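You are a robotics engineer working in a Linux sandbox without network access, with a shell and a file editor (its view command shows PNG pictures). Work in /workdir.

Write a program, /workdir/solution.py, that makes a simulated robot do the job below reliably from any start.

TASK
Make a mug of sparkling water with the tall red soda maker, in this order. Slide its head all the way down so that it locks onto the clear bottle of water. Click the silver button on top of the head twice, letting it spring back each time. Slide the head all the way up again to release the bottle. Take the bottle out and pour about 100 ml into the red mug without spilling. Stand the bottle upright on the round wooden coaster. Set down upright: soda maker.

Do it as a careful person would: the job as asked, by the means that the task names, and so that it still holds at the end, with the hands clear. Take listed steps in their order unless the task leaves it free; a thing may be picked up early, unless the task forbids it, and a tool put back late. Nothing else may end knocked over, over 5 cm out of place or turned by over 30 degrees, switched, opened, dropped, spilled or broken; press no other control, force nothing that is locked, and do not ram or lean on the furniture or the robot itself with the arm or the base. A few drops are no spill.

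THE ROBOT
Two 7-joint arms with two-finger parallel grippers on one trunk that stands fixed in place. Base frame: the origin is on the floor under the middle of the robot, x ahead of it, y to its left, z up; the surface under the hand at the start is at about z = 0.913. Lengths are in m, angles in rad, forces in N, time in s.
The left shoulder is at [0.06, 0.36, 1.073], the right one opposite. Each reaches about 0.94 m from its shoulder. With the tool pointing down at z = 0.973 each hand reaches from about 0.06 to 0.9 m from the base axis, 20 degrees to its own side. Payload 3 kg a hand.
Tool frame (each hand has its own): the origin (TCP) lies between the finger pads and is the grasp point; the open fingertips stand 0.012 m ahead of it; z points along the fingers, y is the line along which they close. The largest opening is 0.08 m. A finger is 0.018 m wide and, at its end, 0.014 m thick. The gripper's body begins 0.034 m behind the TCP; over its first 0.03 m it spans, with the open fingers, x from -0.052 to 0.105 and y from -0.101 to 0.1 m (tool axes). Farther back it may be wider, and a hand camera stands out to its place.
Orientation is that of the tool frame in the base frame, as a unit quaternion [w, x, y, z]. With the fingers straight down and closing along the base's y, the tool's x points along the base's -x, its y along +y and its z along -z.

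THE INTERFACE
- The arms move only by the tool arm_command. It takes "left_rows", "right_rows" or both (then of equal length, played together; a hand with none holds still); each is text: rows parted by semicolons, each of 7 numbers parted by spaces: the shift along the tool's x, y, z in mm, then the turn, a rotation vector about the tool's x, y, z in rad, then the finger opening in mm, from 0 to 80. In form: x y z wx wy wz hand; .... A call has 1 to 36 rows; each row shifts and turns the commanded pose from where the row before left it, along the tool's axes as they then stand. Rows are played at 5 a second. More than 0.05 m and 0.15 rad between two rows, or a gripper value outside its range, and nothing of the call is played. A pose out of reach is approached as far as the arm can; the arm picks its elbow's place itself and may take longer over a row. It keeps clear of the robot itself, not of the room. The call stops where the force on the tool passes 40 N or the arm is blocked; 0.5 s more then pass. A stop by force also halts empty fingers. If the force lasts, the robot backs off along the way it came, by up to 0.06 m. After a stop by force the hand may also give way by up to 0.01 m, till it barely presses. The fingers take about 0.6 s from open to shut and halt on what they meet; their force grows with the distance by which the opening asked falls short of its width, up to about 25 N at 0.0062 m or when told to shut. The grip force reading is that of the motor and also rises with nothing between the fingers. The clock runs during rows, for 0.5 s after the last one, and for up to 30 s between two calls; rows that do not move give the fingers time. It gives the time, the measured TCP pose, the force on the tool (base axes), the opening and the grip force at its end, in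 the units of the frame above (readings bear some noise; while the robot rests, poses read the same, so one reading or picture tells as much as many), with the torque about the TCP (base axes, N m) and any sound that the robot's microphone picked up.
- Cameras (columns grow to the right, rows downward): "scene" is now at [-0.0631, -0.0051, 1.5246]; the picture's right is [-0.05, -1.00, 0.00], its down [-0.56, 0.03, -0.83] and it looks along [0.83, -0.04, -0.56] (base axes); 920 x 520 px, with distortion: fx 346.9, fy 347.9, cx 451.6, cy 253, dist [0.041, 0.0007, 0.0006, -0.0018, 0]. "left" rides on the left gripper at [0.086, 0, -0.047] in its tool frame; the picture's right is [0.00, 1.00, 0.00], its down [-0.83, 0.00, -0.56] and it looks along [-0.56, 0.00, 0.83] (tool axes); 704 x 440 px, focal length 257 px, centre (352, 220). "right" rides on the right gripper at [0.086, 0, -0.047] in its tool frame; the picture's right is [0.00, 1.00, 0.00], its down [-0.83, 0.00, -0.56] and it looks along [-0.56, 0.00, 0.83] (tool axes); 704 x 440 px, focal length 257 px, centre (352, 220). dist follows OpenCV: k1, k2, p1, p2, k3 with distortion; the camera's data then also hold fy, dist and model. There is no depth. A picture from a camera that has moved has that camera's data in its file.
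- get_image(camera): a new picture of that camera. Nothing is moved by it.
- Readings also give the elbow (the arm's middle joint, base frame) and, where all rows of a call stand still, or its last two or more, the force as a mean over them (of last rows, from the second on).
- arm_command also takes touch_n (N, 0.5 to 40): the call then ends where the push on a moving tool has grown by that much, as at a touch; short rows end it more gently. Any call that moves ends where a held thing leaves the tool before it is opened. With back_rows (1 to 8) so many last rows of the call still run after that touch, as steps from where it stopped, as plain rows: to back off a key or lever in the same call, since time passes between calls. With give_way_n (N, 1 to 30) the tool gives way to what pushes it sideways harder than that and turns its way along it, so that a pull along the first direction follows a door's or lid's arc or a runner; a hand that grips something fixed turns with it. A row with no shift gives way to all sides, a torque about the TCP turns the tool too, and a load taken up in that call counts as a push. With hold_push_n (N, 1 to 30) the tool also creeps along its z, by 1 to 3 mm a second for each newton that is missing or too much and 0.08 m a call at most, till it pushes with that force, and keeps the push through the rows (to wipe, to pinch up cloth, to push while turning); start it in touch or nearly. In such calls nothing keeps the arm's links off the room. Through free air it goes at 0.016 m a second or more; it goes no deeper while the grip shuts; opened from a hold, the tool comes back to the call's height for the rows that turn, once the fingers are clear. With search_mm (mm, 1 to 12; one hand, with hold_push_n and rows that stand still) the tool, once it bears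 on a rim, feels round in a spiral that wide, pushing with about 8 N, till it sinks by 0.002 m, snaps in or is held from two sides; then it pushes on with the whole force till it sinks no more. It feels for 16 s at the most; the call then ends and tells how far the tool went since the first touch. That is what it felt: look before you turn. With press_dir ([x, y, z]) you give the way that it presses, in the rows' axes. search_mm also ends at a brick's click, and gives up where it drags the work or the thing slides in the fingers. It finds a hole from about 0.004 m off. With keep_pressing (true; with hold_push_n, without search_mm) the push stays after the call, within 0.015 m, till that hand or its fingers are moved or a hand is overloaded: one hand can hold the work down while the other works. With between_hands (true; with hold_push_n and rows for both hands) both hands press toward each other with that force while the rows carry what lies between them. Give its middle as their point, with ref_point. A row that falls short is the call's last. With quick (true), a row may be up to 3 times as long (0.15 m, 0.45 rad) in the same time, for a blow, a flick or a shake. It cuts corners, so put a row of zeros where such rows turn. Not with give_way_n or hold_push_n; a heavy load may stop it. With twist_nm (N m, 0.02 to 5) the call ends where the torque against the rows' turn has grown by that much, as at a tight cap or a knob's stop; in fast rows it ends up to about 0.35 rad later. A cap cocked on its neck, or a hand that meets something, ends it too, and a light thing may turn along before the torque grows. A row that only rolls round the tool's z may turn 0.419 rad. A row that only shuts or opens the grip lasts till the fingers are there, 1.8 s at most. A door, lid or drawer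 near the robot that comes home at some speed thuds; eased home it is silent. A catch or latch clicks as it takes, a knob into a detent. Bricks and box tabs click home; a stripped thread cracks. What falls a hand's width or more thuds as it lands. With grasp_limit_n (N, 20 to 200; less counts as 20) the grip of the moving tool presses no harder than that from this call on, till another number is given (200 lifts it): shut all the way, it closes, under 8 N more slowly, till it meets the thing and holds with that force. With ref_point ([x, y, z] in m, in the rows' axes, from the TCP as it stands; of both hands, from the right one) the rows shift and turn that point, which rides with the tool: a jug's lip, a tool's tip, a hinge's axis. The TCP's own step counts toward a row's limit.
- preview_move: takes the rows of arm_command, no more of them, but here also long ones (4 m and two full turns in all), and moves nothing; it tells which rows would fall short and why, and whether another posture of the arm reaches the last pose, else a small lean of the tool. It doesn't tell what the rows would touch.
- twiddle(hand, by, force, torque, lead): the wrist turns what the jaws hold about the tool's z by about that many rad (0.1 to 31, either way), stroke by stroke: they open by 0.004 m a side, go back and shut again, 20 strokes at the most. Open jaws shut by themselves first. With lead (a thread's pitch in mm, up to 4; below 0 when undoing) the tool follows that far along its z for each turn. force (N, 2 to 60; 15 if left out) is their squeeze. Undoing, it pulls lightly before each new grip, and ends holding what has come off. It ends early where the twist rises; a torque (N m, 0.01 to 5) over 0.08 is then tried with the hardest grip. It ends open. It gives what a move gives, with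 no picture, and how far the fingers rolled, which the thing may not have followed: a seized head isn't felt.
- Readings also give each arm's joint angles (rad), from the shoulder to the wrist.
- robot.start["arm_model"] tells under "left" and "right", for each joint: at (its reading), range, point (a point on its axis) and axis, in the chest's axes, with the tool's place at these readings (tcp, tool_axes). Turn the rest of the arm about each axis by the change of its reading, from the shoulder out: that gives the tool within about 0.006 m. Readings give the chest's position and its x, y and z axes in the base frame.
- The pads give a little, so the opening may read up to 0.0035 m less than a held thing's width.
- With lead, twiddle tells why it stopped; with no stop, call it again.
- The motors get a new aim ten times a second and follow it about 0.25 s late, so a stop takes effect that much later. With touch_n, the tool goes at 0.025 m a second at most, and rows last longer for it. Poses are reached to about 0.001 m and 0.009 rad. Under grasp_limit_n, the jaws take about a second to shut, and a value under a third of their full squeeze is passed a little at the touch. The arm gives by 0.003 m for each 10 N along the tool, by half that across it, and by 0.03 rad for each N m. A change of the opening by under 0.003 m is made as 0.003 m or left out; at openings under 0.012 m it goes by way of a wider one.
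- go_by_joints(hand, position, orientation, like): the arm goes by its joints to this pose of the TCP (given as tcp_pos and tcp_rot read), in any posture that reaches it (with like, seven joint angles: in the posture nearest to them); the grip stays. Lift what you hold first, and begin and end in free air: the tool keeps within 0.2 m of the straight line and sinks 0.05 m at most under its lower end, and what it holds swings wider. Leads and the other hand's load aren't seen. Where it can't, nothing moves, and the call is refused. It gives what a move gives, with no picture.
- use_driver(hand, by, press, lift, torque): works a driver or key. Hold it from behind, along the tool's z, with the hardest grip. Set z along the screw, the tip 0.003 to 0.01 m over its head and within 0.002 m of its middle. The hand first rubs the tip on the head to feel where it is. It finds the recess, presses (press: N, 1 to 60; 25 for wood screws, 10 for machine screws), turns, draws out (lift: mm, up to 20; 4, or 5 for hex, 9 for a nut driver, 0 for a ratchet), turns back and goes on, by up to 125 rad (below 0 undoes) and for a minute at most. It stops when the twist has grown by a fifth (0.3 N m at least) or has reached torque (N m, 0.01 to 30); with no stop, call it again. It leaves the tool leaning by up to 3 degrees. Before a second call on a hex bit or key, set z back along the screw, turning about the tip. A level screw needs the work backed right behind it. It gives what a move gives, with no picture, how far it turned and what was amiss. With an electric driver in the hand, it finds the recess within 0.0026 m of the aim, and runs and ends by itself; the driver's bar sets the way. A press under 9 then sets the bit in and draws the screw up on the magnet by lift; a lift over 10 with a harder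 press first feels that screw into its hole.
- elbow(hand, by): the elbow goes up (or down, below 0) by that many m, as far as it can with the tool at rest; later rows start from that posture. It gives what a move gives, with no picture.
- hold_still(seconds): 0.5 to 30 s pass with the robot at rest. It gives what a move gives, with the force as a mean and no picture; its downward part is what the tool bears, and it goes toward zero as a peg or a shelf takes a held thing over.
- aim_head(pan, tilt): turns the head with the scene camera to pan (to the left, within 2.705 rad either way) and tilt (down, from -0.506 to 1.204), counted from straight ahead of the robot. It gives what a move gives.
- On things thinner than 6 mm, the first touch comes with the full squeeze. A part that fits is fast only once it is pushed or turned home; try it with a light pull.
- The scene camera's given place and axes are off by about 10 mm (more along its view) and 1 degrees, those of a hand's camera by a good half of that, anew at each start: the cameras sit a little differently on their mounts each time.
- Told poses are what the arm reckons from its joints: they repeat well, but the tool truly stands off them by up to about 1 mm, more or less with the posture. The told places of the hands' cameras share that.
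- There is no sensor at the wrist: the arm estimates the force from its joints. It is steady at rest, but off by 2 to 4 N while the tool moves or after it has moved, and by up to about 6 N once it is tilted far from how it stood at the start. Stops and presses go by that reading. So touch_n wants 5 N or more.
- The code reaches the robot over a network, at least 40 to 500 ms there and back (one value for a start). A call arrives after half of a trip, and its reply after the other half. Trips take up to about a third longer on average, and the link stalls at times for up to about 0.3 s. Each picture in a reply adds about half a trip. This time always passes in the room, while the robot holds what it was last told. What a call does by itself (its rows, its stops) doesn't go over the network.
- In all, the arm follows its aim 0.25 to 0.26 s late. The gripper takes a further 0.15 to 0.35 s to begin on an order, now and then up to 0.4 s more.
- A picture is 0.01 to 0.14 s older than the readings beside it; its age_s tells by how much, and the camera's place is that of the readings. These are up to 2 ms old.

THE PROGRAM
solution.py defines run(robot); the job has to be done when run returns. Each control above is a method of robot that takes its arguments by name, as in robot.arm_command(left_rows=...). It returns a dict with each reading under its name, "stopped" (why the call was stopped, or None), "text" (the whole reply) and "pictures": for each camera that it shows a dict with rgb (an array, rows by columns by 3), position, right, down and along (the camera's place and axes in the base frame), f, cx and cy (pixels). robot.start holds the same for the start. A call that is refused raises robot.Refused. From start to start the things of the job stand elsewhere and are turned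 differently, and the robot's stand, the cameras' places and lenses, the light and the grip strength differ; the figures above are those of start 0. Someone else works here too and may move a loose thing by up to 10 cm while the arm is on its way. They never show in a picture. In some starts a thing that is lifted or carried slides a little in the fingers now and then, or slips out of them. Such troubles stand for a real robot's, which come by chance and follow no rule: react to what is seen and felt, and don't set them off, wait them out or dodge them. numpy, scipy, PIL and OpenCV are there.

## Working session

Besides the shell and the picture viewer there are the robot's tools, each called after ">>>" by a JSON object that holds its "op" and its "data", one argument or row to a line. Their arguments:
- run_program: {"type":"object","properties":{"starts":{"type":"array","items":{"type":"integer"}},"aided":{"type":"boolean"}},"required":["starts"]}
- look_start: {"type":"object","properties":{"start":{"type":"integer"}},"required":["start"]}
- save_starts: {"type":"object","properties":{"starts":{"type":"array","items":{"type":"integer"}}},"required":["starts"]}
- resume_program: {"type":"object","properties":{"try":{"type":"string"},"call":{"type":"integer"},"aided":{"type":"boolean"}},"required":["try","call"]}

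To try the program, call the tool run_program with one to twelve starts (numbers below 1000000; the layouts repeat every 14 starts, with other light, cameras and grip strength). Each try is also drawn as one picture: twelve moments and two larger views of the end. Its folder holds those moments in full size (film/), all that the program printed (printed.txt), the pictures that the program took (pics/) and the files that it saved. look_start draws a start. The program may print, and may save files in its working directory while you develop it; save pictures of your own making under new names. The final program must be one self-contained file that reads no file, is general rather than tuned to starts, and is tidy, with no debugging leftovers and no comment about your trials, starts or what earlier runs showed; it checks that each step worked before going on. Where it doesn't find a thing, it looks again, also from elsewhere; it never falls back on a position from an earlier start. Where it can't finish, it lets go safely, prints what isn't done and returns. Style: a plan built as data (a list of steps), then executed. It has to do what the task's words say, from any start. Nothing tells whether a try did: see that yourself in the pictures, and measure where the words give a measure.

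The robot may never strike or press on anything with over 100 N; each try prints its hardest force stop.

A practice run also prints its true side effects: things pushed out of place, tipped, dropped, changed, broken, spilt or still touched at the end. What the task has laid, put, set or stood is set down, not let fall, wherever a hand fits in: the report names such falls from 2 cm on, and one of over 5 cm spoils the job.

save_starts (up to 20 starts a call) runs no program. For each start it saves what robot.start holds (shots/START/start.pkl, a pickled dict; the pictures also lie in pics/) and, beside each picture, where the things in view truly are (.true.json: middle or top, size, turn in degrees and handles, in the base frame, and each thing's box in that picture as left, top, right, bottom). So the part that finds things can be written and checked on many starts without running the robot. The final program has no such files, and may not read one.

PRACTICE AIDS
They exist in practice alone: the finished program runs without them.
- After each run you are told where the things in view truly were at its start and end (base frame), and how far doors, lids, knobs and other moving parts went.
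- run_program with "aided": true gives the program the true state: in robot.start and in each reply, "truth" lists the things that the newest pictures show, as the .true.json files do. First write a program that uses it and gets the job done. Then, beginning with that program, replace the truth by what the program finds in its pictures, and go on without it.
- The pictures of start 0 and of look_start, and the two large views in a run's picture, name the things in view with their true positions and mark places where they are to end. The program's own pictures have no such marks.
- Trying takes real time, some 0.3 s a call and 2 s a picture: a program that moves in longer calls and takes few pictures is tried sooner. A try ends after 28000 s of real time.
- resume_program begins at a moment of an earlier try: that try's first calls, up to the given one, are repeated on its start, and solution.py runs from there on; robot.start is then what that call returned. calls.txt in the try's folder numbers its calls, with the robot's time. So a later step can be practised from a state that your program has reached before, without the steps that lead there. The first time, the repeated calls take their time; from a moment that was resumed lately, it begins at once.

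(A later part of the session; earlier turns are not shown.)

```bash
cd /workdir; ls runs | tail -5; ls runs/019_start16; cat runs/019_start16/log.txt
```

```text
018_start24
018_start25
018_start26
018_start27
019_start16
calls.txt
film
film.png
log.txt
pics
printed.txt
solution.py
1.7 clear_view [0.3031, -0.3195, 1.4701] F [0.0, -0.0, -2.0] 0.0801 
4.1 clear_view [0.2505, -0.6201, 1.4201] F [1.0, 0.0, -2.0] 0.0801 
6.6 clear_view>stand_aside [0.4497, 0.3605, 1.4197] F [-1.0, -0.0, 1.0] 0.0801 
11.6 clear_view>stand_aside [0.5, 0.3597, 1.3793] F [-2.0, 0.0, 5.0] 0.0801 
16.4 find_maker [0.4317, 0.03, 1.4003] F [-1.0, -0.0, 3.0] 0.0801 
17.4 find_maker>calibrate>grip [0.432, 0.0297, 1.4] F [1.0, -0.0, 3.0] 0.0801 
18.4 find_maker>calibrate [0.432, 0.0298, 1.4] F [1.0, -0.0, 3.0] 0.0801 
20.8 find_maker>calibrate>grip [0.432, 0.0298, 1.4] F [1.0, -0.0, 3.0] 0.0 
21.7 find_maker>calibrate [0.432, 0.0297, 1.4] F [1.0, -0.0, 3.0] 0.0 
    camera_error [-0.0018, -0.002, -0.0067, -0.0006, 0.0104, -0.011] 0.5s 
    find_button [0.7842, 0.0305, 1.301] 0.1s 
25.5 find_maker>sight_maker [0.6591, 0.0311, 1.3352] F [-0.0, 0.0, 4.0] 0.0 
    find_button [0.7811, 0.0296, 1.301] 0.0s 
    find_facing 0.0 0.0s 
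27.3 lower_head [0.7085, 0.0299, 1.3017] F [-1.0, -0.0, 4.0] 0.0 
32.8 lower_head>slide_head>touch [0.7091, 0.0301, 1.1997] F [-0.0, 0.0, 4.0] 0.0 ['stopped in row 12 (left hand): the force on the tool changed by as muc']
34.2 lower_head>slide_head [0.7091, 0.0302, 1.2197] F [1.0, 1.0, 5.0] 0.0 
35.4 lower_head [0.6999, 0.0285, 1.2517] F [1.0, 1.0, 2.0] 0.0 
36.9 lower_head>sight_maker [0.6562, 0.0281, 1.2516] F [0.0, -0.0, 2.0] 0.0 
    find_button [0.7814, 0.0298, 1.218] 0.0s 
39.1 click_twice [0.7772, 0.0285, 1.2501] F [-1.0, 0.0, 4.0] 0.0 
40.4 click_twice [0.7772, 0.0283, 1.2376] F [-0.0, -1.0, 4.0] 0.0 
43.9 click_twice>touch [0.7767, 0.0283, 1.2277] F [0.0, 1.0, 5.0] 0.0 ['heard: click', 'stopped in row 12 (left hand): the force on the tool changed by as muc']
45.3 click_twice [0.778, 0.0284, 1.2493] F [-1.0, -0.0, 2.0] 0.0 
47.1 click_twice>sight_maker [0.6574, 0.0296, 1.2512] F [1.0, -1.0, 4.0] 0.0 
    find_button [0.7811, 0.0297, 1.218] 0.0s 
49.4 click_twice [0.777, 0.0283, 1.2489] F [0.0, -0.0, 3.0] 0.0 
50.7 click_twice [0.7773, 0.0285, 1.2371] F [-0.0, -0.0, 4.0] 0.0 
54.0 click_twice>touch [0.7764, 0.0284, 1.228] F [-0.0, -0.0, 5.0] 0.0 ['heard: click', 'stopped in row 12 (left hand): the force on the tool changed by as muc']
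55.4 click_twice [0.7774, 0.0278, 1.2491] F [1.0, 0.0, 3.0] 0.0 
57.1 click_twice>sight_maker [0.6567, 0.0293, 1.2514] F [0.0, 0.0, 3.0] 0.0 
    find_button [0.7814, 0.0297, 1.218] 0.0s 
59.0 raise_head [0.6621, 0.0299, 1.2187] F [-1.0, -0.0, 3.0] 0.0 
60.2 raise_head [0.6618, 0.0298, 1.1597] F [1.0, -0.0, 4.0] 0.0 
61.8 raise_head [0.7095, 0.03, 1.1598] F [-0.0, 1.0, 4.0] 0.0 
66.9 raise_head>slide_head>touch [0.7094, 0.0296, 1.2547] F [-1.0, 1.0, -5.0] 0.0 ['stopped in row 11 (left hand): the force on the tool changed by as muc']
68.3 raise_head>slide_head [0.7099, 0.0295, 1.2349] F [-1.0, -0.0, 3.0] 0.0 
69.5 raise_head [0.6571, 0.0296, 1.2345] F [1.0, 0.0, 3.0] 0.0 
71.0 raise_head>sight_maker [0.6575, 0.0296, 1.3353] F [1.0, -0.0, 2.0] 0.0 
    find_button [0.7809, 0.0299, 1.301] 0.0s 
73.3 take_bottle [0.6413, 0.0296, 1.2015] F [-0.0, -0.0, 3.0] 0.0798 
74.3 take_bottle>pick_up>grip [0.6413, 0.0297, 1.2016] F [-0.0, -0.0, 3.0] 0.0798 
76.0 take_bottle>pick_up [0.6773, -0.0041, 1.1424] F [-0.0, 0.0, 4.0] 0.0798 
    find_standing_ring [0.7839, 0.0299, 1.1373] 0.1s 
78.4 take_bottle>pick_up [0.766, 0.0238, 1.1411] F [-0.0, -0.0, 2.0] 0.0798 
    find_standing_ring [0.7809, 0.0299, 1.1383] 0.1s 
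80.0 take_bottle>pick_up [0.7773, 0.029, 1.1419] F [-0.0, -1.0, 3.0] 0.0798 
82.1 take_bottle>pick_up>grip [0.7772, 0.0288, 1.142] F [-0.0, -1.0, 3.0] 0.05 
83.5 take_bottle>pick_up [0.7775, 0.0292, 1.1504] F [-1.0, -0.0, -1.0] 0.05 
86.3 take_bottle [0.6413, 0.0304, 1.1514] F [0.0, -0.0, -1.0] 0.05 
88.7 take_bottle>survey>carry [0.6423, 0.03, 1.3279] F [-1.0, -0.0, -1.0] 0.05 
89.6 take_bottle>survey>carry [0.6418, 0.0296, 1.328] F [-0.0, -1.0, -2.0] 0.05 
95.1 pour>carry [0.2818, -0.0665, 1.3295] F [0.0, -1.0, -3.0] 0.05 
96.5 pour>carry [0.2823, -0.0666, 1.2628] F [2.0, -2.0, -2.0] 0.05 
    find_held_ring [-0.0035, 0.0, 0.004] 0.2s 
100.7 pour>fill_mug [0.2174, -0.0967, 1.2383] F [1.0, -1.0, -4.0] 0.0497 
    follow_mug [0.2521, -0.1811, 1.0087] 0.0s 
    find_held_ring [-0.0035, 0.0, 0.004] 0.2s 
103.2 pour>fill_mug [0.2403, -0.1304, 1.152] F [1.0, -2.0, -2.0] 0.0497 
    follow_mug [0.252, -0.1809, 1.0085] 0.0s 
    find_held_ring [-0.0035, 0.0, 0.004] 0.2s 
106.0 pour>fill_mug [0.2604, -0.1461, 1.0938] F [1.0, -1.0, -2.0] 0.0497 
110.6 pour>fill_mug>dose [0.2607, -0.1462, 1.0937] F [1.0, -1.0, -3.0] 0.0497 
    dose None 0.0s 80.0
    follow_mug [0.252, -0.1809, 1.0086] 0.0s 
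    water_in_mug 0.0 0.0s 
    find_held_ring [-0.0035, 0.0, 0.004] 0.2s 
112.4 pour>fill_mug [0.2603, -0.1466, 1.094] F [1.0, -0.0, -3.0] 0.0497 
117.0 pour>fill_mug>dose [0.2597, -0.1471, 1.0938] F [1.0, -1.0, -2.0] 0.0497 
    dose None 0.0s 82.0
    follow_mug [0.252, -0.1808, 1.0083] 0.0s 
    water_in_mug 0.0 0.0s 
    find_held_ring [-0.0035, 0.0, 0.004] 0.2s 
118.8 pour>fill_mug [0.2595, -0.1473, 1.0948] F [1.0, -1.0, -3.0] 0.0497 
123.4 pour>fill_mug>dose [0.2599, -0.1475, 1.0946] F [1.0, -1.0, -3.0] 0.0497 
    dose None 0.0s 84.0
    follow_mug [0.252, -0.1807, 1.0085] 0.0s 
    water_in_mug 21.5482 0.0s 
    find_held_ring [-0.0055, 0.0, 0.005] 0.2s 
125.3 pour>fill_mug [0.2571, -0.1494, 1.095] F [0.0, -2.0, -2.0] 0.0497 
129.9 pour>fill_mug>dose [0.2573, -0.1494, 1.0959] F [-0.0, -2.0, -3.0] 0.0497 
    dose None 0.0s 86.0
    follow_mug [0.2519, -0.1805, 1.0085] 0.0s 
    water_in_mug 71.4492 0.0s 
    find_held_ring [-0.0055, 0.0, 0.005] 0.2s 
131.4 pour>fill_mug [0.2574, -0.1496, 1.0949] F [1.0, -1.0, -3.0] 0.0497 
136.0 pour>fill_mug>dose [0.2577, -0.1496, 1.0959] F [1.0, -1.0, -2.0] 0.0497 
    dose None 0.0s 86.50016116669555
    follow_mug [0.2518, -0.1807, 1.0086] 0.0s 
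    water_in_mug 96.3998 0.0s 
137.8 pour [0.2609, -0.1441, 1.141] F [2.0, -2.0, -2.0] 0.0497 
139.7 pour [0.2698, -0.1159, 1.2237] F [0.0, -1.0, -2.0] 0.0497 
142.9 pour [0.2829, -0.0623, 1.2645] F [0.0, -0.0, -3.0] 0.0497 
146.9 stand_on_coaster>carry [0.4128, 0.3071, 1.2653] F [-1.0, 0.0, -1.0] 0.0497 
147.9 stand_on_coaster>carry [0.4127, 0.3066, 1.249] F [-1.0, 0.0, 0.0] 0.0497 
149.5 stand_on_coaster [0.3778, 0.202, 1.249] F [-2.0, 1.0, -1.0] 0.0497 
    find_held_ring [-0.0035, 0.0, 0.004] 0.2s 
    find_coaster [0.4341, 0.3271, 0.919] 0.0s 
152.4 stand_on_coaster>set_down [0.4335, 0.3221, 1.2486] F [-1.0, 1.0, -0.0] 0.0497 
154.3 stand_on_coaster>set_down [0.4332, 0.3229, 1.1442] F [-1.0, 1.0, -2.0] 0.0497 
157.4 stand_on_coaster>set_down>touch [0.4335, 0.3227, 1.1276] F [-2.0, -0.0, -1.0] 0.0497 ['stopped in row 11 (left hand): the force on the tool changed by as muc']
158.8 stand_on_coaster>set_down>grip [0.4335, 0.3226, 1.1279] F [-1.0, -0.0, 3.0] 0.0798 
    find_standing_ring [0.4357, 0.3255, 1.1248] 0.4s 
161.7 stand_on_coaster [0.4023, 0.2263, 1.1281] F [0.0, 1.0, 3.0] 0.0798 
    find_coaster [0.4343, 0.3279, 0.919] 0.0s 
164.3 finish>withdraw [0.4028, 0.2267, 1.3277] F [-0.0, 1.0, 2.0] 0.0798 
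166.3 finish>stand_aside [0.4497, 0.36, 1.4198] F [-2.0, 1.0, 2.0] 0.0798 
168.3 finish>stand_aside [0.4995, 0.3587, 1.3794] F [-0.0, 0.0, 3.0] 0.0798 
```

View /workdir/runs/019_start16/film.png

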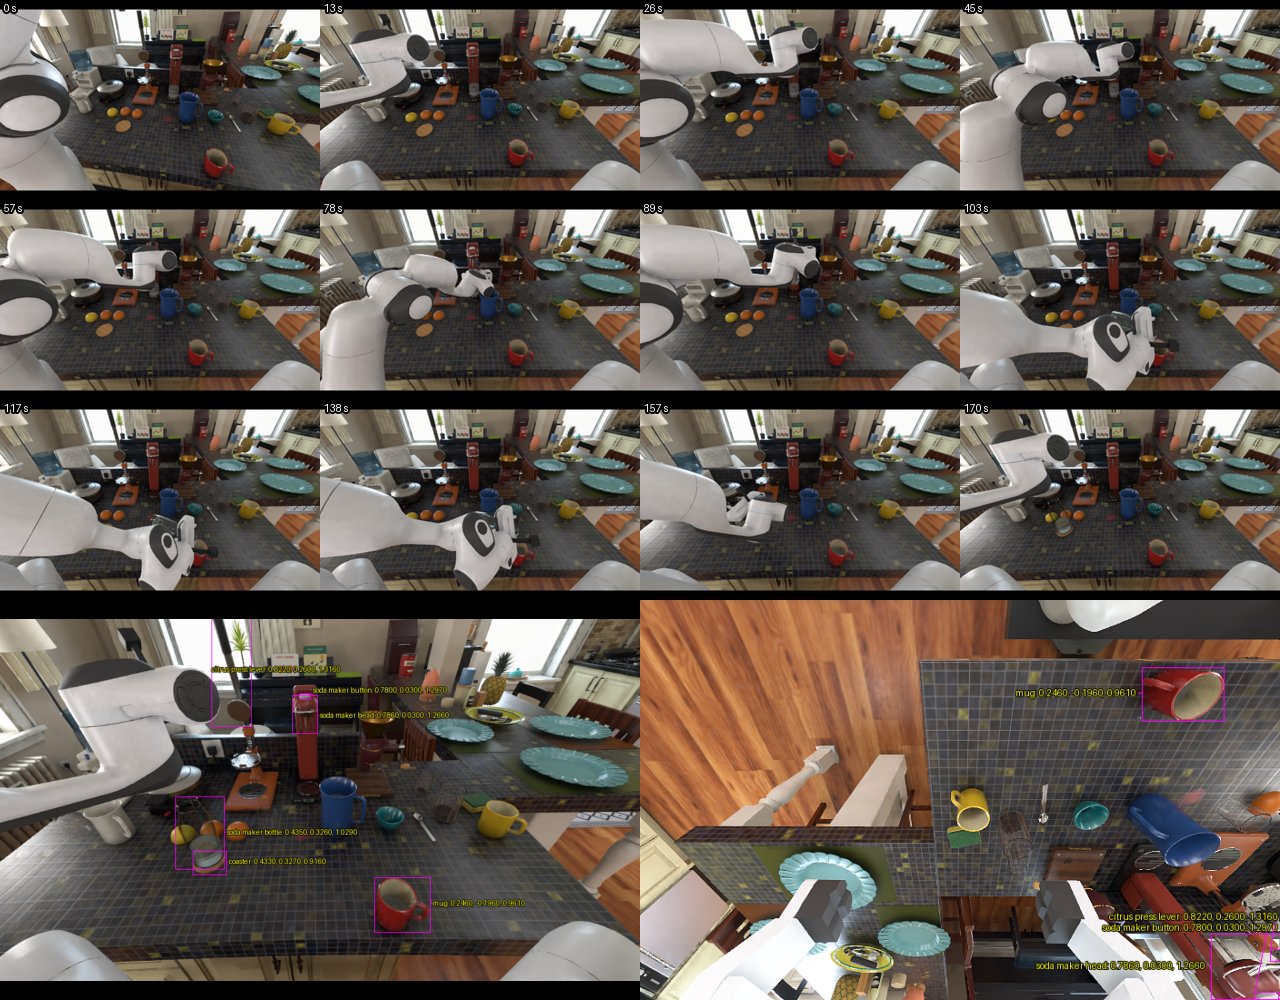

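```bash
cd /workdir; ls runs/019_start16/pics | grep png | tr '\n' ' '; cat dev/shots.py; cat runs/019_start16/printed.txt; sed -n 60,75p runs/019_start16/calls.txt | cut -c1-200
```

```text
000_left.png 000_right.png 000_scene.png 008_scene.png 013_left.png 016_left.png 017_left.png 020_left.png 027_left.png 035_left.png 043_left.png 052_left.png 057_left.png 060_left.png 070_scene.png 074_left.png 076_left.png 079_left.png 083_left.png 087_left.png 091_left.png 094_left.png 098_left.png 107_left.png 113_left.png 115_left.png 121_scene.png import pickle,cv2,numpy as np,glob,sys
def load(run):
    S=pickle.load(open(glob.glob(f'/workdir/runs/{run}*/shots.pkl')[0],'rb'))
    for s in S.values(): s['pic']['rgb']=cv2.imdecode(s['pic']['rgb'],1)
    return S
def sheet(ims,cols,sc,out='/workdir/dev/m1.png',gamma=0.85):
    o=[]
    H=max(i.shape[0] for n,i in ims); W=max(i.shape[1] for n,i in ims)
    for n,i in ims:
        if i.ndim==2: i=np.dstack([i]*3)
        i=(255*(np.clip(i[:,:,::-1],0,255)/255)**gamma).astype(np.uint8)
        i=cv2.copyMakeBorder(i,0,H-i.shape[0],0,W-i.shape[1],cv2.BORDER_CONSTANT)
        i=cv2.resize(i,None,fx=sc,fy=sc,interpolation=cv2.INTER_CUBIC if sc>1 else cv2.INTER_AREA); cv2.putText(i,str(n),(3,12),0,0.45,(0,255,255)); o.append(i)
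    while len(o)%cols: o.append(o[0]*0)
    cv2.imwrite(out,np.vstack([np.hstack(o[i:i+cols]) for i in range(0,len(o),cols)]))
if __name__=='__main__':
    S=load(sys.argv[1]); sheet([(n,S[n]['pic']['rgb']) for n in sys.argv[4:]],int(sys.argv[2]),float(sys.argv[3]))
The mug holds about 96 ml.
Done.
60 100.7 s arm_command
61 101.0 s get_image
62 103.2 s arm_command
63 103.4 s get_image
64 106.0 s arm_command
65 110.6 s arm_command
66 110.8 s get_image
67 112.4 s arm_command
68 117.0 s arm_command
69 117.3 s get_image
70 118.8 s arm_command
71 123.4 s arm_command
72 123.7 s get_image
73 125.3 s arm_command
74 129.9 s arm_command
75 130.1 s get_image
```

>>> {"op": "run_program", "data": {
  "starts": [28,29,31,32,33,34,35,36,37,38,39,41]
}}

```text
start 28: the program ran to its end; ended at 53 s after 29 calls; force stops 1, the hardest at 40 N; side effects: none; picture: runs/020_start28/film.png
truly, at the start (base frame, m): soda maker head middle [0.786, -0.17, 1.266], slid to 0.0 (shut 0.0, open 0.083); soda maker button middle [0.78, -0.17, 1.297], slid to -0.0 (shut 0.0, open 0.004); soda maker bottle middle [0.78, -0.17, 1.043], turned -90.0 degrees; mug middle [0.342, -0.189, 0.961], turned -87.0 degrees; coaster middle [0.415, 0.179, 0.916], turned -32.0 degrees; batter jug middle [0.541, 0.443, 0.973], turned -120.0 degrees; waffle iron lid middle [0.768, 0.36, 0.995], turned to -0.0 degrees (shut 0.0, open 100.0); waffle iron switch middle [0.634, 0.339, 0.935], turned to 0.0 degrees (shut 0.0, open 38.0); citrus press lever middle [0.822, 0.06, 1.316], turned to -75.0 degrees (shut -75.0, open 0.0); lemon half middle [0.54, 0.25, 0.931], turned -90.0 degrees; water filter tap middle [0.774, 0.63, 1.094], turned to -0.0 degrees (shut 0.0, open 38.0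); waffle iron middle [0.772, 0.36, 0.945], turned -90.0 degrees; water glass middle [0.57, 0.6, 0.963], turned -90.0 degrees; orange half middle [0.56, 0.16, 0.931], turned -90.0 degrees; filter tank middle [0.883, 0.63, 1.158], turned -90.0 degrees
truly, at the end (base frame, m): soda maker head middle [0.78, -0.17, 1.183], slid to 0.083 (shut 0.0, open 0.083); soda maker button middle [0.774, -0.17, 1.214], slid to -0.0 (shut 0.0, open 0.004); soda maker bottle middle [0.774, -0.17, 1.043], turned -92.0 degrees; mug middle [0.342, -0.189, 0.961], turned -87.0 degrees; coaster middle [0.415, 0.179, 0.916], turned -32.0 degrees; citrus press lever middle [0.822, 0.06, 1.316], turned to -75.0 degrees (shut -75.0, open 0.0); water pitcher middle [0.564, -0.287, 0.998], turned -110.0 degrees; soda maker middle [0.824, -0.172, 1.113], turned -92.0 degrees; coffee mill hopper middle [0.81, -0.42, 1.171], turned -90.0 degrees; press glass middle [0.56, -0.04, 0.956], turned -90.0 degrees
truly, parts that move: soda maker head slides from 0 (shut) to 83 (open) mm: 0 at the start, 0 to 83 on the way, 83 at the end; soda maker button slides from 0 (shut) to 4 (open) mm: -0 at the start, -0 to -0 on the way, -0 at the end; waffle iron lid turns from 0 (shut) to 100 (open) degrees: -0 at the start, -0 to -0 on the way, -0 at the end; waffle iron switch turns from 0 (shut) to 38 (open) degrees: 0 at the start, 0 to 0 on the way, 0 at the end; citrus press lever turns from -75 (shut) to 0 (open) degrees: -75 at the start, -75 to -75 on the way, -75 at the end; water filter tap turns from 0 (shut) to 38 (open) degrees: -0 at the start, -0 to -0 on the way, -0 at the end; coffee mill crank turns from 0 (shut) to 360 (open) degrees: -0 at the start, -0 to -0 on the way, -0 at the end
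Trouble with "slide the head down onto the bottle": the fingers missed the handle.
Trouble with "slide the head down onto the bottle": the arm was stopped: stopped in row 3 (left hand): the force on the tool passed its limit at 40 N (the readings are from after the stop); the commanded pose is now the measured one.
Trouble with "slide the head down onto the bottle": the fingers missed the handle.
Not done: slide the head down onto the bottle; click the button twice; slide the head up; take the bottle out; pour about 100 ml into the mug; stand the bottle on the coaster; take the hand away and see that the soda maker stands upright.

start 29: the program ran to its end; ended at 238 s after 143 calls; force stops 0; side effects: none; picture: runs/020_start29/film.png
truly, at the start (base frame, m): soda maker head middle [0.786, -0.07, 1.266], slid to 0.0 (shut 0.0, open 0.083); soda maker button middle [0.78, -0.07, 1.297], slid to -0.0 (shut 0.0, open 0.004); soda maker bottle middle [0.78, -0.07, 1.043], turned -90.0 degrees; mug middle [0.295, -0.211, 0.961], turned -58.0 degrees; coaster middle [0.412, 0.222, 0.916], turned 157.0 degrees
truly, at the end (base frame, m): soda maker head middle [0.785, -0.07, 1.266], slid to 0.0001 (shut 0.0, open 0.083); soda maker button middle [0.779, -0.07, 1.297], slid to -0.0 (shut 0.0, open 0.004); soda maker bottle middle [0.736, -0.063, 1.043], turned -129.0 degrees; mug middle [0.295, -0.211, 0.961], turned -58.0 degrees; coaster middle [0.412, 0.222, 0.916], turned 157.0 degrees; press glass middle [0.56, 0.06, 0.956], turned -90.0 degrees; orange half middle [0.55, 0.17, 0.931], turned -90.0 degrees; water pitcher middle [0.564, -0.187, 0.998], turned -110.0 degrees; orange half middle [0.56, 0.26, 0.931], turned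 -90.0 degrees; lemon half middle [0.54, 0.35, 0.931], turned -90.0 degrees
truly, parts that move: soda maker head slides from 0 (shut) to 83 (open) mm: 0 at the start, 0 to 83 on the way, 0.1 at the end; soda maker button slides from 0 (shut) to 4 (open) mm: -0 at the start, -0 to 3.5 on the way, -0 at the end; citrus press lever turns from -75 (shut) to 0 (open) degrees: -75 at the start, -75 to -75 on the way, -75 at the end; coffee mill crank turns from 0 (shut) to 360 (open) degrees: -0 at the start, -0 to -0 on the way, -0 at the end
Trouble with "slide the head down onto the bottle": the fingers missed the handle.
Trouble with "take the bottle out": the arm was stopped: stopped in row 6 (left hand): the held thing left the tool; the commanded pose is now the measured one.
Trouble with "pour about 100 ml into the mug": no water comes.
Trouble with "pour about 100 ml into the mug": the bottle finds no ground.
Trouble with "pour about 100 ml into the mug": the bottle finds no ground.
Trouble with "pour about 100 ml into the mug": the bottle finds no ground.
Trouble with "pour about 100 ml into the mug": the bottle finds no ground.
Trouble with "pour about 100 ml into the mug": the bottle finds no ground.
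Trouble in letting go: the bottle finds no ground.
Not done: pour about 100 ml into the mug; stand the bottle on the coaster; take the hand away and see that the soda maker stands upright.

start 31: the program ran to its end; ended at 159 s after 100 calls; force stops 0; side effects: none; picture: runs/020_start31/film.png
truly, at the start (base frame, m): soda maker head middle [0.786, 0.23, 1.266], slid to 0.0 (shut 0.0, open 0.083); soda maker button middle [0.78, 0.23, 1.297], slid to -0.0 (shut 0.0, open 0.004); soda maker bottle middle [0.78, 0.23, 1.043], turned -90.0 degrees; mug middle [0.392, 0.078, 0.961], turned 169.0 degrees; coaster middle [0.431, 0.328, 0.916], turned 172.0 degrees; mug middle [0.529, -0.393, 0.961], turned -130.0 degrees; coffee bean jar middle [0.62, -0.26, 0.973], turned -90.0 degrees; sponge middle [0.67, -0.4, 0.929]; coffee mill crank middle [0.81, -0.148, 1.038], turned to -0.0 degrees (shut 0.0, open 360.0); ground coffee glass middle [0.76, -0.23, 0.951], turned -90.0 degrees; teaspoon middle [0.558, -0.17, 0.918], turned -82.0 degrees; coffee mill hopper middle [0.81, -0.02, 1.171], turned -90.0 degrees
truly, at the end (base frame, m): soda maker head middle [0.786, 0.23, 1.266], slid to 0.0 (shut 0.0, open 0.083); soda maker button middle [0.78, 0.23, 1.297], slid to -0.0 (shut 0.0, open 0.004); soda maker bottle middle [0.433, 0.332, 1.029], turned -43.0 degrees; mug middle [0.392, 0.078, 0.961], turned 169.0 degrees; coaster middle [0.431, 0.328, 0.916], turned 172.0 degrees; citrus press lever middle [0.822, 0.46, 1.316], turned to -75.0 degrees (shut -75.0, open 0.0); press glass middle [0.56, 0.36, 0.956], turned -90.0 degrees
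truly, parts that move: soda maker head slides from 0 (shut) to 83 (open) mm: 0 at the start, 0 to 83 on the way, 0 at the end; soda maker button slides from 0 (shut) to 4 (open) mm: -0 at the start, -0 to 3.7 on the way, -0 at the end; coffee mill crank turns from 0 (shut) to 360 (open) degrees: -0 at the start, -0 to -0 on the way, -0 at the end; citrus press lever turns from -75 (shut) to 0 (open) degrees: -75 at the start, -75 to -75 on the way, -75 at the end
The mug holds about 108 ml.
Done.

start 32: the program ran to its end; ended at 295 s after 181 calls; force stops 0; side effects: none; picture: runs/020_start32/film.png
truly, at the start (base frame, m): soda maker head middle [0.836, -0.02, 1.266], slid to 0.0 (shut 0.0, open 0.083); soda maker button middle [0.83, -0.02, 1.297], slid to -0.0 (shut 0.0, open 0.004); soda maker bottle middle [0.83, -0.02, 1.043], turned -90.0 degrees; mug middle [0.34, -0.337, 0.961], turned -67.0 degrees; coaster middle [0.363, 0.103, 0.916], turned -95.0 degrees
truly, at the end (base frame, m): soda maker head middle [0.836, -0.02, 1.266], slid to 0.0 (shut 0.0, open 0.083); soda maker button middle [0.83, -0.02, 1.297], slid to -0.0 (shut 0.0, open 0.004); soda maker bottle middle [0.784, -0.012, 1.043], turned -105.0 degrees; mug middle [0.34, -0.337, 0.961], turned -67.0 degrees; coaster middle [0.363, 0.103, 0.916], turned -95.0 degrees; water pitcher middle [0.614, -0.137, 0.998], turned -110.0 degrees
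truly, parts that move: soda maker head slides from 0 (shut) to 83 (open) mm: 0 at the start, 0 to 83 on the way, 0 at the end; soda maker button slides from 0 (shut) to 4 (open) mm: -0 at the start, -0 to 3.5 on the way, -0 at the end; citrus press lever turns from -75 (shut) to 0 (open) degrees: -75 at the start, -75 to -75 on the way, -75 at the end; coffee mill crank turns from 0 (shut) to 360 (open) degrees: -0 at the start, -0 to -0 on the way, -0 at the end
Trouble with "take the bottle out": the arm was stopped: stopped in row 7 (left hand): the held thing left the tool; the commanded pose is now the measured one.
Trouble with "pour about 100 ml into the mug": no water comes.
Trouble with "pour about 100 ml into the mug": no water comes.
Trouble with "pour about 100 ml into the mug": a pose is out of reach.
Trouble with "pour about 100 ml into the mug": a pose is out of reach.
Trouble with "pour about 100 ml into the mug": a pose is out of reach.
Trouble with "pour about 100 ml into the mug": a pose is out of reach.
Trouble in letting go: a pose is out of reach.
Not done: pour about 100 ml into the mug; stand the bottle on the coaster; take the hand away and see that the soda maker stands upright.

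start 33: the program ran to its end; ended at 212 s after 110 calls; force stops 0; side effects: none; picture: runs/020_start33/film.png
truly, at the start (base frame, m): soda maker head middle [0.786, -0.07, 1.266], slid to 0.0 (shut 0.0, open 0.083); soda maker button middle [0.78, -0.07, 1.297], slid to -0.0 (shut 0.0, open 0.004); soda maker bottle middle [0.78, -0.07, 1.043], turned -90.0 degrees; mug middle [0.303, -0.231, 0.961], turned 175.0 degrees; coaster middle [0.254, -0.019, 0.916], turned -155.0 degrees
truly, at the end (base frame, m): soda maker head middle [0.786, -0.07, 1.266], slid to 0.0 (shut 0.0, open 0.083); soda maker button middle [0.78, -0.07, 1.297], slid to -0.0 (shut 0.0, open 0.004); soda maker bottle middle [0.253, -0.021, 1.029], turned -108.0 degrees; mug middle [0.303, -0.231, 0.961], turned 175.0 degrees; coaster middle [0.254, -0.019, 0.916], turned -155.0 degrees; citrus press lever middle [0.822, 0.16, 1.316], turned to -75.0 degrees (shut -75.0, open 0.0)
truly, parts that move: soda maker head slides from 0 (shut) to 83 (open) mm: 0 at the start, 0 to 83 on the way, 0 at the end; soda maker button slides from 0 (shut) to 4 (open) mm: -0 at the start, -0 to 3.7 on the way, -0 at the end; citrus press lever turns from -75 (shut) to 0 (open) degrees: -75 at the start, -75 to -75 on the way, -75 at the end; coffee mill crank turns from 0 (shut) to 360 (open) degrees: -0 at the start, -0 to -0 on the way, -0 at the end
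The mug holds about 101 ml.
Done.

start 34: the program ran to its end; ended at 191 s after 127 calls; force stops 0; side effects: none; picture: runs/020_start34/film.png
truly, at the start (base frame, m): soda maker head middle [0.786, -0.17, 1.266], slid to 0.0 (shut 0.0, open 0.083); soda maker button middle [0.78, -0.17, 1.297], slid to -0.0 (shut 0.0, open 0.004); soda maker bottle middle [0.78, -0.17, 1.043], turned -90.0 degrees; mug middle [0.387, -0.292, 0.961], turned 166.0 degrees; coaster middle [0.382, 0.167, 0.916], turned 177.0 degrees; batter jug middle [0.54, 0.444, 0.973], turned -120.0 degrees; waffle iron lid middle [0.768, 0.36, 0.995], turned to -0.0 degrees (shut 0.0, open 100.0); waffle iron switch middle [0.634, 0.339, 0.935], turned to 0.0 degrees (shut 0.0, open 38.0); citrus press lever middle [0.822, 0.06, 1.316], turned to -75.0 degrees (shut -75.0, open 0.0); lemon half middle [0.54, 0.25, 0.931], turned -90.0 degrees; water filter tap middle [0.774, 0.63, 1.094], turned to -0.0 degrees (shut 0.0, open 38.0); waffle iron middle [0.771, 0.36, 0.945], turned -90.0 degrees; water glass middle [0.57, 0.6, 0.963], turned -90.0 degrees; orange half middle [0.56, 0.16, 0.931], turned -90.0 degrees; filter tank middle [0.883, 0.63, 1.158], turned -90.0 degrees
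truly, at the end (base frame, m): soda maker head middle [0.786, -0.17, 1.266], slid to 0.0 (shut 0.0, open 0.083); soda maker button middle [0.78, -0.17, 1.297], slid to -0.0 (shut 0.0, open 0.004); soda maker bottle middle [0.385, 0.172, 1.029], turned -30.0 degrees; mug middle [0.387, -0.292, 0.961], turned 166.0 degrees; coaster middle [0.382, 0.167, 0.916], turned 177.0 degrees; batter jug middle [0.54, 0.444, 0.973], turned -120.0 degrees; citrus press lever middle [0.822, 0.06, 1.316], turned to -75.0 degrees (shut -75.0, open 0.0)
truly, parts that move: soda maker head slides from 0 (shut) to 83 (open) mm: 0 at the start, 0 to 83 on the way, 0 at the end; soda maker button slides from 0 (shut) to 4 (open) mm: -0 at the start, -0 to 4 on the way, -0 at the end; waffle iron lid turns from 0 (shut) to 100 (open) degrees: -0 at the start, -0 to -0 on the way, -0 at the end; waffle iron switch turns from 0 (shut) to 38 (open) degrees: 0 at the start, 0 to 0 on the way, 0 at the end; citrus press lever turns from -75 (shut) to 0 (open) degrees: -75 at the start, -75 to -75 on the way, -75 at the end; water filter tap turns from 0 (shut) to 38 (open) degrees: -0 at the start, -0 to -0 on the way, -0 at the end; coffee mill crank turns from 0 (shut) to 360 (open) degrees: -0 at the start, -0 to -0 on the way, -0 at the end
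Trouble with "pour about 100 ml into the mug": the bottle has slid in the fingers.
Trouble with "pour about 100 ml into the mug": the bottle has slid in the fingers.
The mug holds about 101 ml.
Done.

start 35: the program ran to its end; ended at 185 s after 113 calls; force stops 0; side effects: none; picture: runs/020_start35/film.png
truly, at the start (base frame, m): soda maker head middle [0.786, -0.07, 1.266], slid to 0.0 (shut 0.0, open 0.083); soda maker button middle [0.78, -0.07, 1.297], slid to -0.0 (shut 0.0, open 0.004); soda maker bottle middle [0.78, -0.07, 1.043], turned -90.0 degrees; mug middle [0.272, -0.131, 0.961], turned 152.0 degrees; coaster middle [0.331, 0.146, 0.916], turned -98.0 degrees; citrus press lever middle [0.822, 0.16, 1.316], turned to -75.0 degrees (shut -75.0, open 0.0); waffle iron lid middle [0.768, 0.46, 0.995], turned to -0.0 degrees (shut 0.0, open 100.0); lemon half middle [0.54, 0.35, 0.931], turned -90.0 degrees; waffle iron switch middle [0.634, 0.439, 0.935], turned to 0.0 degrees (shut 0.0, open 38.0); batter jug middle [0.54, 0.544, 0.973], turned -120.0 degrees; orange half middle [0.56, 0.26, 0.931], turned -90.0 degrees; orange half middle [0.55, 0.17, 0.931], turned -90.0 degrees; waffle iron middle [0.771, 0.46, 0.945], turned -90.0 degrees
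truly, at the end (base frame, m): soda maker head middle [0.786, -0.07, 1.266], slid to 0.0 (shut 0.0, open 0.083); soda maker button middle [0.78, -0.07, 1.297], slid to -0.0 (shut 0.0, open 0.004); soda maker bottle middle [0.332, 0.145, 1.029], turned -63.0 degrees; mug middle [0.272, -0.131, 0.961], turned 152.0 degrees; coaster middle [0.331, 0.146, 0.916], turned -98.0 degrees; citrus press lever middle [0.822, 0.16, 1.316], turned to -75.0 degrees (shut -75.0, open 0.0)
truly, parts that move: soda maker head slides from 0 (shut) to 83 (open) mm: 0 at the start, 0 to 83 on the way, 0 at the end; soda maker button slides from 0 (shut) to 4 (open) mm: -0 at the start, -0 to 3.6 on the way, -0 at the end; citrus press lever turns from -75 (shut) to 0 (open) degrees: -75 at the start, -75 to -75 on the way, -75 at the end; waffle iron lid turns from 0 (shut) to 100 (open) degrees: -0 at the start, -0 to -0 on the way, -0 at the end; waffle iron switch turns from 0 (shut) to 38 (open) degrees: 0 at the start, 0 to 0 on the way, 0 at the end; coffee mill crank turns from 0 (shut) to 360 (open) degrees: -0 at the start, -0 to -0 on the way, -0 at the end
The mug holds about 101 ml.
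Done.

start 36: the program ran to its end; ended at 171 s after 113 calls; force stops 0; side effects: none; picture: runs/020_start36/film.png
truly, at the start (base frame, m): soda maker head middle [0.786, 0.03, 1.266], slid to 0.0 (shut 0.0, open 0.083); soda maker button middle [0.78, 0.03, 1.297], slid to -0.0 (shut 0.0, open 0.004); soda maker bottle middle [0.78, 0.03, 1.043], turned -90.0 degrees; mug middle [0.261, -0.131, 0.961], turned -75.0 degrees; coaster middle [0.301, 0.347, 0.916], turned 151.0 degrees; coffee mill hopper middle [0.81, -0.22, 1.171], turned -90.0 degrees; coffee mill crank middle [0.81, -0.348, 1.038], turned to -0.0 degrees (shut 0.0, open 360.0); coffee bean jar middle [0.62, -0.46, 0.973], turned -90.0 degrees; grounds cup middle [0.57, -0.25, 0.938], turned -90.0 degrees; teaspoon middle [0.558, -0.37, 0.918], turned -82.0 degrees; ground coffee glass middle [0.76, -0.43, 0.951], turned -90.0 degrees; mug middle [0.529, -0.593, 0.961], turned -130.0 degrees; water pitcher middle [0.564, -0.087, 0.998], turned -110.0 degrees; coffee mill middle [0.83, -0.227, 1.029], turned -90.0 degrees
truly, at the end (base frame, m): soda maker head middle [0.783, 0.03, 1.266], slid to 0.0 (shut 0.0, open 0.083); soda maker button middle [0.777, 0.03, 1.297], slid to -0.0 (shut 0.0, open 0.004); soda maker bottle middle [0.302, 0.35, 1.029], turned 7.0 degrees; mug middle [0.261, -0.131, 0.961], turned -75.0 degrees; coaster middle [0.301, 0.347, 0.916], turned 151.0 degrees; citrus press lever middle [0.822, 0.26, 1.316], turned to -75.0 degrees (shut -75.0, open 0.0)
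truly, parts that move: soda maker head slides from 0 (shut) to 83 (open) mm: 0 at the start, 0 to 83 on the way, 0 at the end; soda maker button slides from 0 (shut) to 4 (open) mm: -0 at the start, -0 to 3.6 on the way, -0 at the end; coffee mill crank turns from 0 (shut) to 360 (open) degrees: -0 at the start, -0 to -0 on the way, -0 at the end; citrus press lever turns from -75 (shut) to 0 (open) degrees: -75 at the start, -75 to -75 on the way, -75 at the end; waffle iron switch turns from 0 (shut) to 38 (open) degrees: 0 at the start, 0 to 0 on the way, 0 at the end
Trouble with "slide the head down onto the bottle": the fingers missed the handle.
Trouble with "slide the head down onto the bottle": the fingers missed the handle.
The mug holds about 101 ml.
Done.

start 37: the program ran to its end; ended at 160 s after 97 calls; force stops 0; side effects: none; picture: runs/020_start37/film.png
truly, at the start (base frame, m): soda maker head middle [0.786, -0.17, 1.266], slid to 0.0 (shut 0.0, open 0.083); soda maker button middle [0.78, -0.17, 1.297], slid to -0.0 (shut 0.0, open 0.004); soda maker bottle middle [0.78, -0.17, 1.043], turned -90.0 degrees; mug middle [0.423, -0.115, 0.961], turned 158.0 degrees; coaster middle [0.283, 0.101, 0.916], turned 97.0 degrees; batter jug middle [0.54, 0.444, 0.973], turned -120.0 degrees; waffle iron lid middle [0.768, 0.36, 0.995], turned to -0.0 degrees (shut 0.0, open 100.0); waffle iron switch middle [0.634, 0.339, 0.935], turned to 0.0 degrees (shut 0.0, open 38.0); citrus press lever middle [0.822, 0.06, 1.316], turned to -75.0 degrees (shut -75.0, open 0.0); lemon half middle [0.54, 0.25, 0.931], turned -90.0 degrees; water filter tap middle [0.774, 0.63, 1.094], turned to -0.0 degrees (shut 0.0, open 38.0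); waffle iron middle [0.771, 0.36, 0.945], turned -90.0 degrees; water glass middle [0.57, 0.6, 0.963], turned -90.0 degrees; orange half middle [0.56, 0.16, 0.931], turned -90.0 degrees; filter tank middle [0.883, 0.63, 1.158], turned -90.0 degrees
truly, at the end (base frame, m): soda maker head middle [0.786, -0.17, 1.266], slid to 0.0 (shut 0.0, open 0.083); soda maker button middle [0.78, -0.17, 1.297], slid to -0.0 (shut 0.0, open 0.004); soda maker bottle middle [0.284, 0.102, 1.029], turned -37.0 degrees; mug middle [0.423, -0.115, 0.961], turned 158.0 degrees; coaster middle [0.283, 0.101, 0.916], turned 97.0 degrees; batter jug middle [0.54, 0.444, 0.973], turned -120.0 degrees; citrus press lever middle [0.822, 0.06, 1.316], turned to -75.0 degrees (shut -75.0, open 0.0)
truly, parts that move: soda maker head slides from 0 (shut) to 83 (open) mm: 0 at the start, 0 to 83 on the way, 0 at the end; soda maker button slides from 0 (shut) to 4 (open) mm: -0 at the start, -0 to 3.4 on the way, -0 at the end; waffle iron lid turns from 0 (shut) to 100 (open) degrees: -0 at the start, -0 to -0 on the way, -0 at the end; waffle iron switch turns from 0 (shut) to 38 (open) degrees: 0 at the start, 0 to 0 on the way, 0 at the end; citrus press lever turns from -75 (shut) to 0 (open) degrees: -75 at the start, -75 to -75 on the way, -75 at the end; water filter tap turns from 0 (shut) to 38 (open) degrees: -0 at the start, -0 to -0 on the way, -0 at the end; coffee mill crank turns from 0 (shut) to 360 (open) degrees: -0 at the start, -0 to -0 on the way, -0 at the end
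The mug holds about 103 ml.
Done.

start 38: the program ran to its end; ended at 151 s after 97 calls; force stops 0; side effects: none; picture: runs/020_start38/film.png
truly, at the start (base frame, m): soda maker head middle [0.836, -0.02, 1.266], slid to 0.0 (shut 0.0, open 0.083); soda maker button middle [0.83, -0.02, 1.297], slid to -0.0 (shut 0.0, open 0.004); soda maker bottle middle [0.83, -0.02, 1.043], turned -90.0 degrees; mug middle [0.316, -0.279, 0.961], turned -77.0 degrees; coaster middle [0.398, 0.217, 0.916], turned -148.0 degrees
truly, at the end (base frame, m): soda maker head middle [0.836, -0.02, 1.266], slid to 0.0 (shut 0.0, open 0.083); soda maker button middle [0.83, -0.02, 1.297], slid to -0.0 (shut 0.0, open 0.004); soda maker bottle middle [0.397, 0.218, 1.029], turned -45.0 degrees; mug middle [0.316, -0.279, 0.961], turned -77.0 degrees; coaster middle [0.398, 0.217, 0.916], turned -148.0 degrees; citrus press lever middle [0.872, 0.21, 1.316], turned to -75.0 degrees (shut -75.0, open 0.0)
truly, parts that move: soda maker head slides from 0 (shut) to 83 (open) mm: 0 at the start, 0 to 83 on the way, 0 at the end; soda maker button slides from 0 (shut) to 4 (open) mm: -0 at the start, -0 to 3.6 on the way, -0 at the end; citrus press lever turns from -75 (shut) to 0 (open) degrees: -75 at the start, -75 to -75 on the way, -75 at the end; coffee mill crank turns from 0 (shut) to 360 (open) degrees: -0 at the start, -0 to -0 on the way, -0 at the end; waffle iron switch turns from 0 (shut) to 38 (open) degrees: 0 at the start, 0 to 0 on the way, 0 at the end
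The mug holds about 101 ml.
Done.

start 39: the program ran to its end; ended at 172 s after 105 calls; force stops 0; side effects: none; picture: runs/020_start39/film.png
truly, at the start (base frame, m): soda maker head middle [0.786, -0.17, 1.266], slid to 0.0 (shut 0.0, open 0.083); soda maker button middle [0.78, -0.17, 1.297], slid to -0.0 (shut 0.0, open 0.004); soda maker bottle middle [0.78, -0.17, 1.043], turned -90.0 degrees; mug middle [0.302, -0.307, 0.961], turned -159.0 degrees; coaster middle [0.405, 0.044, 0.916], turned -162.0 degrees; batter jug middle [0.54, 0.444, 0.973], turned -120.0 degrees; waffle iron lid middle [0.768, 0.36, 0.995], turned to -0.0 degrees (shut 0.0, open 100.0); waffle iron switch middle [0.634, 0.339, 0.935], turned to 0.0 degrees (shut 0.0, open 38.0); citrus press lever middle [0.822, 0.06, 1.316], turned to -75.0 degrees (shut -75.0, open 0.0); lemon half middle [0.54, 0.25, 0.931], turned -90.0 degrees; water filter tap middle [0.774, 0.63, 1.094], turned to -0.0 degrees (shut 0.0, open 38.0); waffle iron middle [0.771, 0.36, 0.945], turned -90.0 degrees; water glass middle [0.57, 0.6, 0.963], turned -90.0 degrees; orange half middle [0.56, 0.16, 0.931], turned -90.0 degrees; filter tank middle [0.883, 0.63, 1.158], turned -90.0 degrees
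truly, at the end (base frame, m): soda maker head middle [0.783, -0.17, 1.266], slid to 0.0 (shut 0.0, open 0.083); soda maker button middle [0.777, -0.17, 1.297], slid to -0.0 (shut 0.0, open 0.004); soda maker bottle middle [0.407, 0.043, 1.029], turned -59.0 degrees; mug middle [0.302, -0.307, 0.961], turned -159.0 degrees; coaster middle [0.405, 0.044, 0.916], turned -162.0 degrees; batter jug middle [0.54, 0.444, 0.973], turned -120.0 degrees; citrus press lever middle [0.822, 0.06, 1.316], turned to -75.0 degrees (shut -75.0, open 0.0)
truly, parts that move: soda maker head slides from 0 (shut) to 83 (open) mm: 0 at the start, 0 to 83 on the way, 0 at the end; soda maker button slides from 0 (shut) to 4 (open) mm: -0 at the start, -0 to 4 on the way, -0 at the end; waffle iron lid turns from 0 (shut) to 100 (open) degrees: -0 at the start, -0 to -0 on the way, -0 at the end; waffle iron switch turns from 0 (shut) to 38 (open) degrees: 0 at the start, 0 to 0 on the way, 0 at the end; citrus press lever turns from -75 (shut) to 0 (open) degrees: -75 at the start, -75 to -75 on the way, -75 at the end; water filter tap turns from 0 (shut) to 38 (open) degrees: -0 at the start, -0 to -0 on the way, -0 at the end; coffee mill crank turns from 0 (shut) to 360 (open) degrees: -0 at the start, -0 to -0 on the way, -0 at the end
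Trouble with "slide the head down onto the bottle": the fingers missed the handle.
The mug holds about 101 ml.
Done.

start 41: the program ran to its end; ended at 49 s after 28 calls; force stops 2, the hardest at 40 N; side effects: soda head is still touched; picture: runs/020_start41/film.png
truly, at the start (base frame, m): soda maker head middle [0.836, 0.08, 1.266], slid to 0.0 (shut 0.0, open 0.083); soda maker button middle [0.83, 0.08, 1.297], slid to -0.0 (shut 0.0, open 0.004); soda maker bottle middle [0.83, 0.08, 1.043], turned -90.0 degrees; mug middle [0.423, -0.173, 0.961], turned 18.0 degrees; coaster middle [0.465, 0.073, 0.916], turned 76.0 degrees
truly, at the end (base frame, m): soda maker head middle [0.835, 0.08, 1.183], slid to 0.083 (shut 0.0, open 0.083); soda maker button middle [0.829, 0.08, 1.214], slid to -0.0 (shut 0.0, open 0.004); soda maker bottle middle [0.829, 0.08, 1.043], turned -90.0 degrees; mug middle [0.423, -0.173, 0.961], turned 18.0 degrees; coaster middle [0.465, 0.073, 0.916], turned 76.0 degrees; soda maker middle [0.879, 0.08, 1.113], turned -90.0 degrees; gas cylinder middle [0.953, 0.08, 1.088], turned -90.0 degrees; coffee mill hopper middle [0.86, -0.17, 1.171], turned -90.0 degrees; water pitcher middle [0.614, -0.037, 0.998], turned -110.0 degrees; citrus press lever middle [0.872, 0.31, 1.316], turned to -75.0 degrees (shut -75.0, open 0.0); press glass middle [0.61, 0.21, 0.956], turned -90.0 degrees; citrus press middle [0.84, 0.31, 1.039], turned -90.0 degrees; coffee mill middle [0.88, -0.177, 1.029], turned -90.0 degrees; orange half middle [0.6, 0.32, 0.931], turned -90.0 degrees; grounds cup middle [0.62, -0.2, 0.938], turned -90.0 degrees; coffee mill crank middle [0.86, -0.298, 1.038], turned to -0.0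 degrees (shut 0.0, open 360.0)
truly, parts that move: soda maker head slides from 0 (shut) to 83 (open) mm: 0 at the start, 0 to 83 on the way, 83 at the end; soda maker button slides from 0 (shut) to 4 (open) mm: -0 at the start, -0 to -0 on the way, -0 at the end; citrus press lever turns from -75 (shut) to 0 (open) degrees: -75 at the start, -75 to -75 on the way, -75 at the end; coffee mill crank turns from 0 (shut) to 360 (open) degrees: -0 at the start, -0 to -0 on the way, -0 at the end
Trouble with "slide the head down onto the bottle": the fingers missed the handle.
Trouble with "slide the head down onto the bottle": the arm was stopped: stopped in row 2 (left hand): the force on the tool passed its limit at 40 N (the readings are from after the stop); the commanded pose is now the measured one.
Trouble with "slide the head down onto the bottle": the fingers missed the handle.
Trouble in letting go: the arm was stopped: stopped in row 2 (left hand): the force on the tool passed its limit at 40 N (the readings are from after the stop); the commanded pose is now the measured one.
Not done: slide the head down onto the bottle; click the button twice; slide the head up; take the bottle out; pour about 100 ml into the mug; stand the bottle on the coaster; take the hand away and see that the soda maker stands upright.
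```

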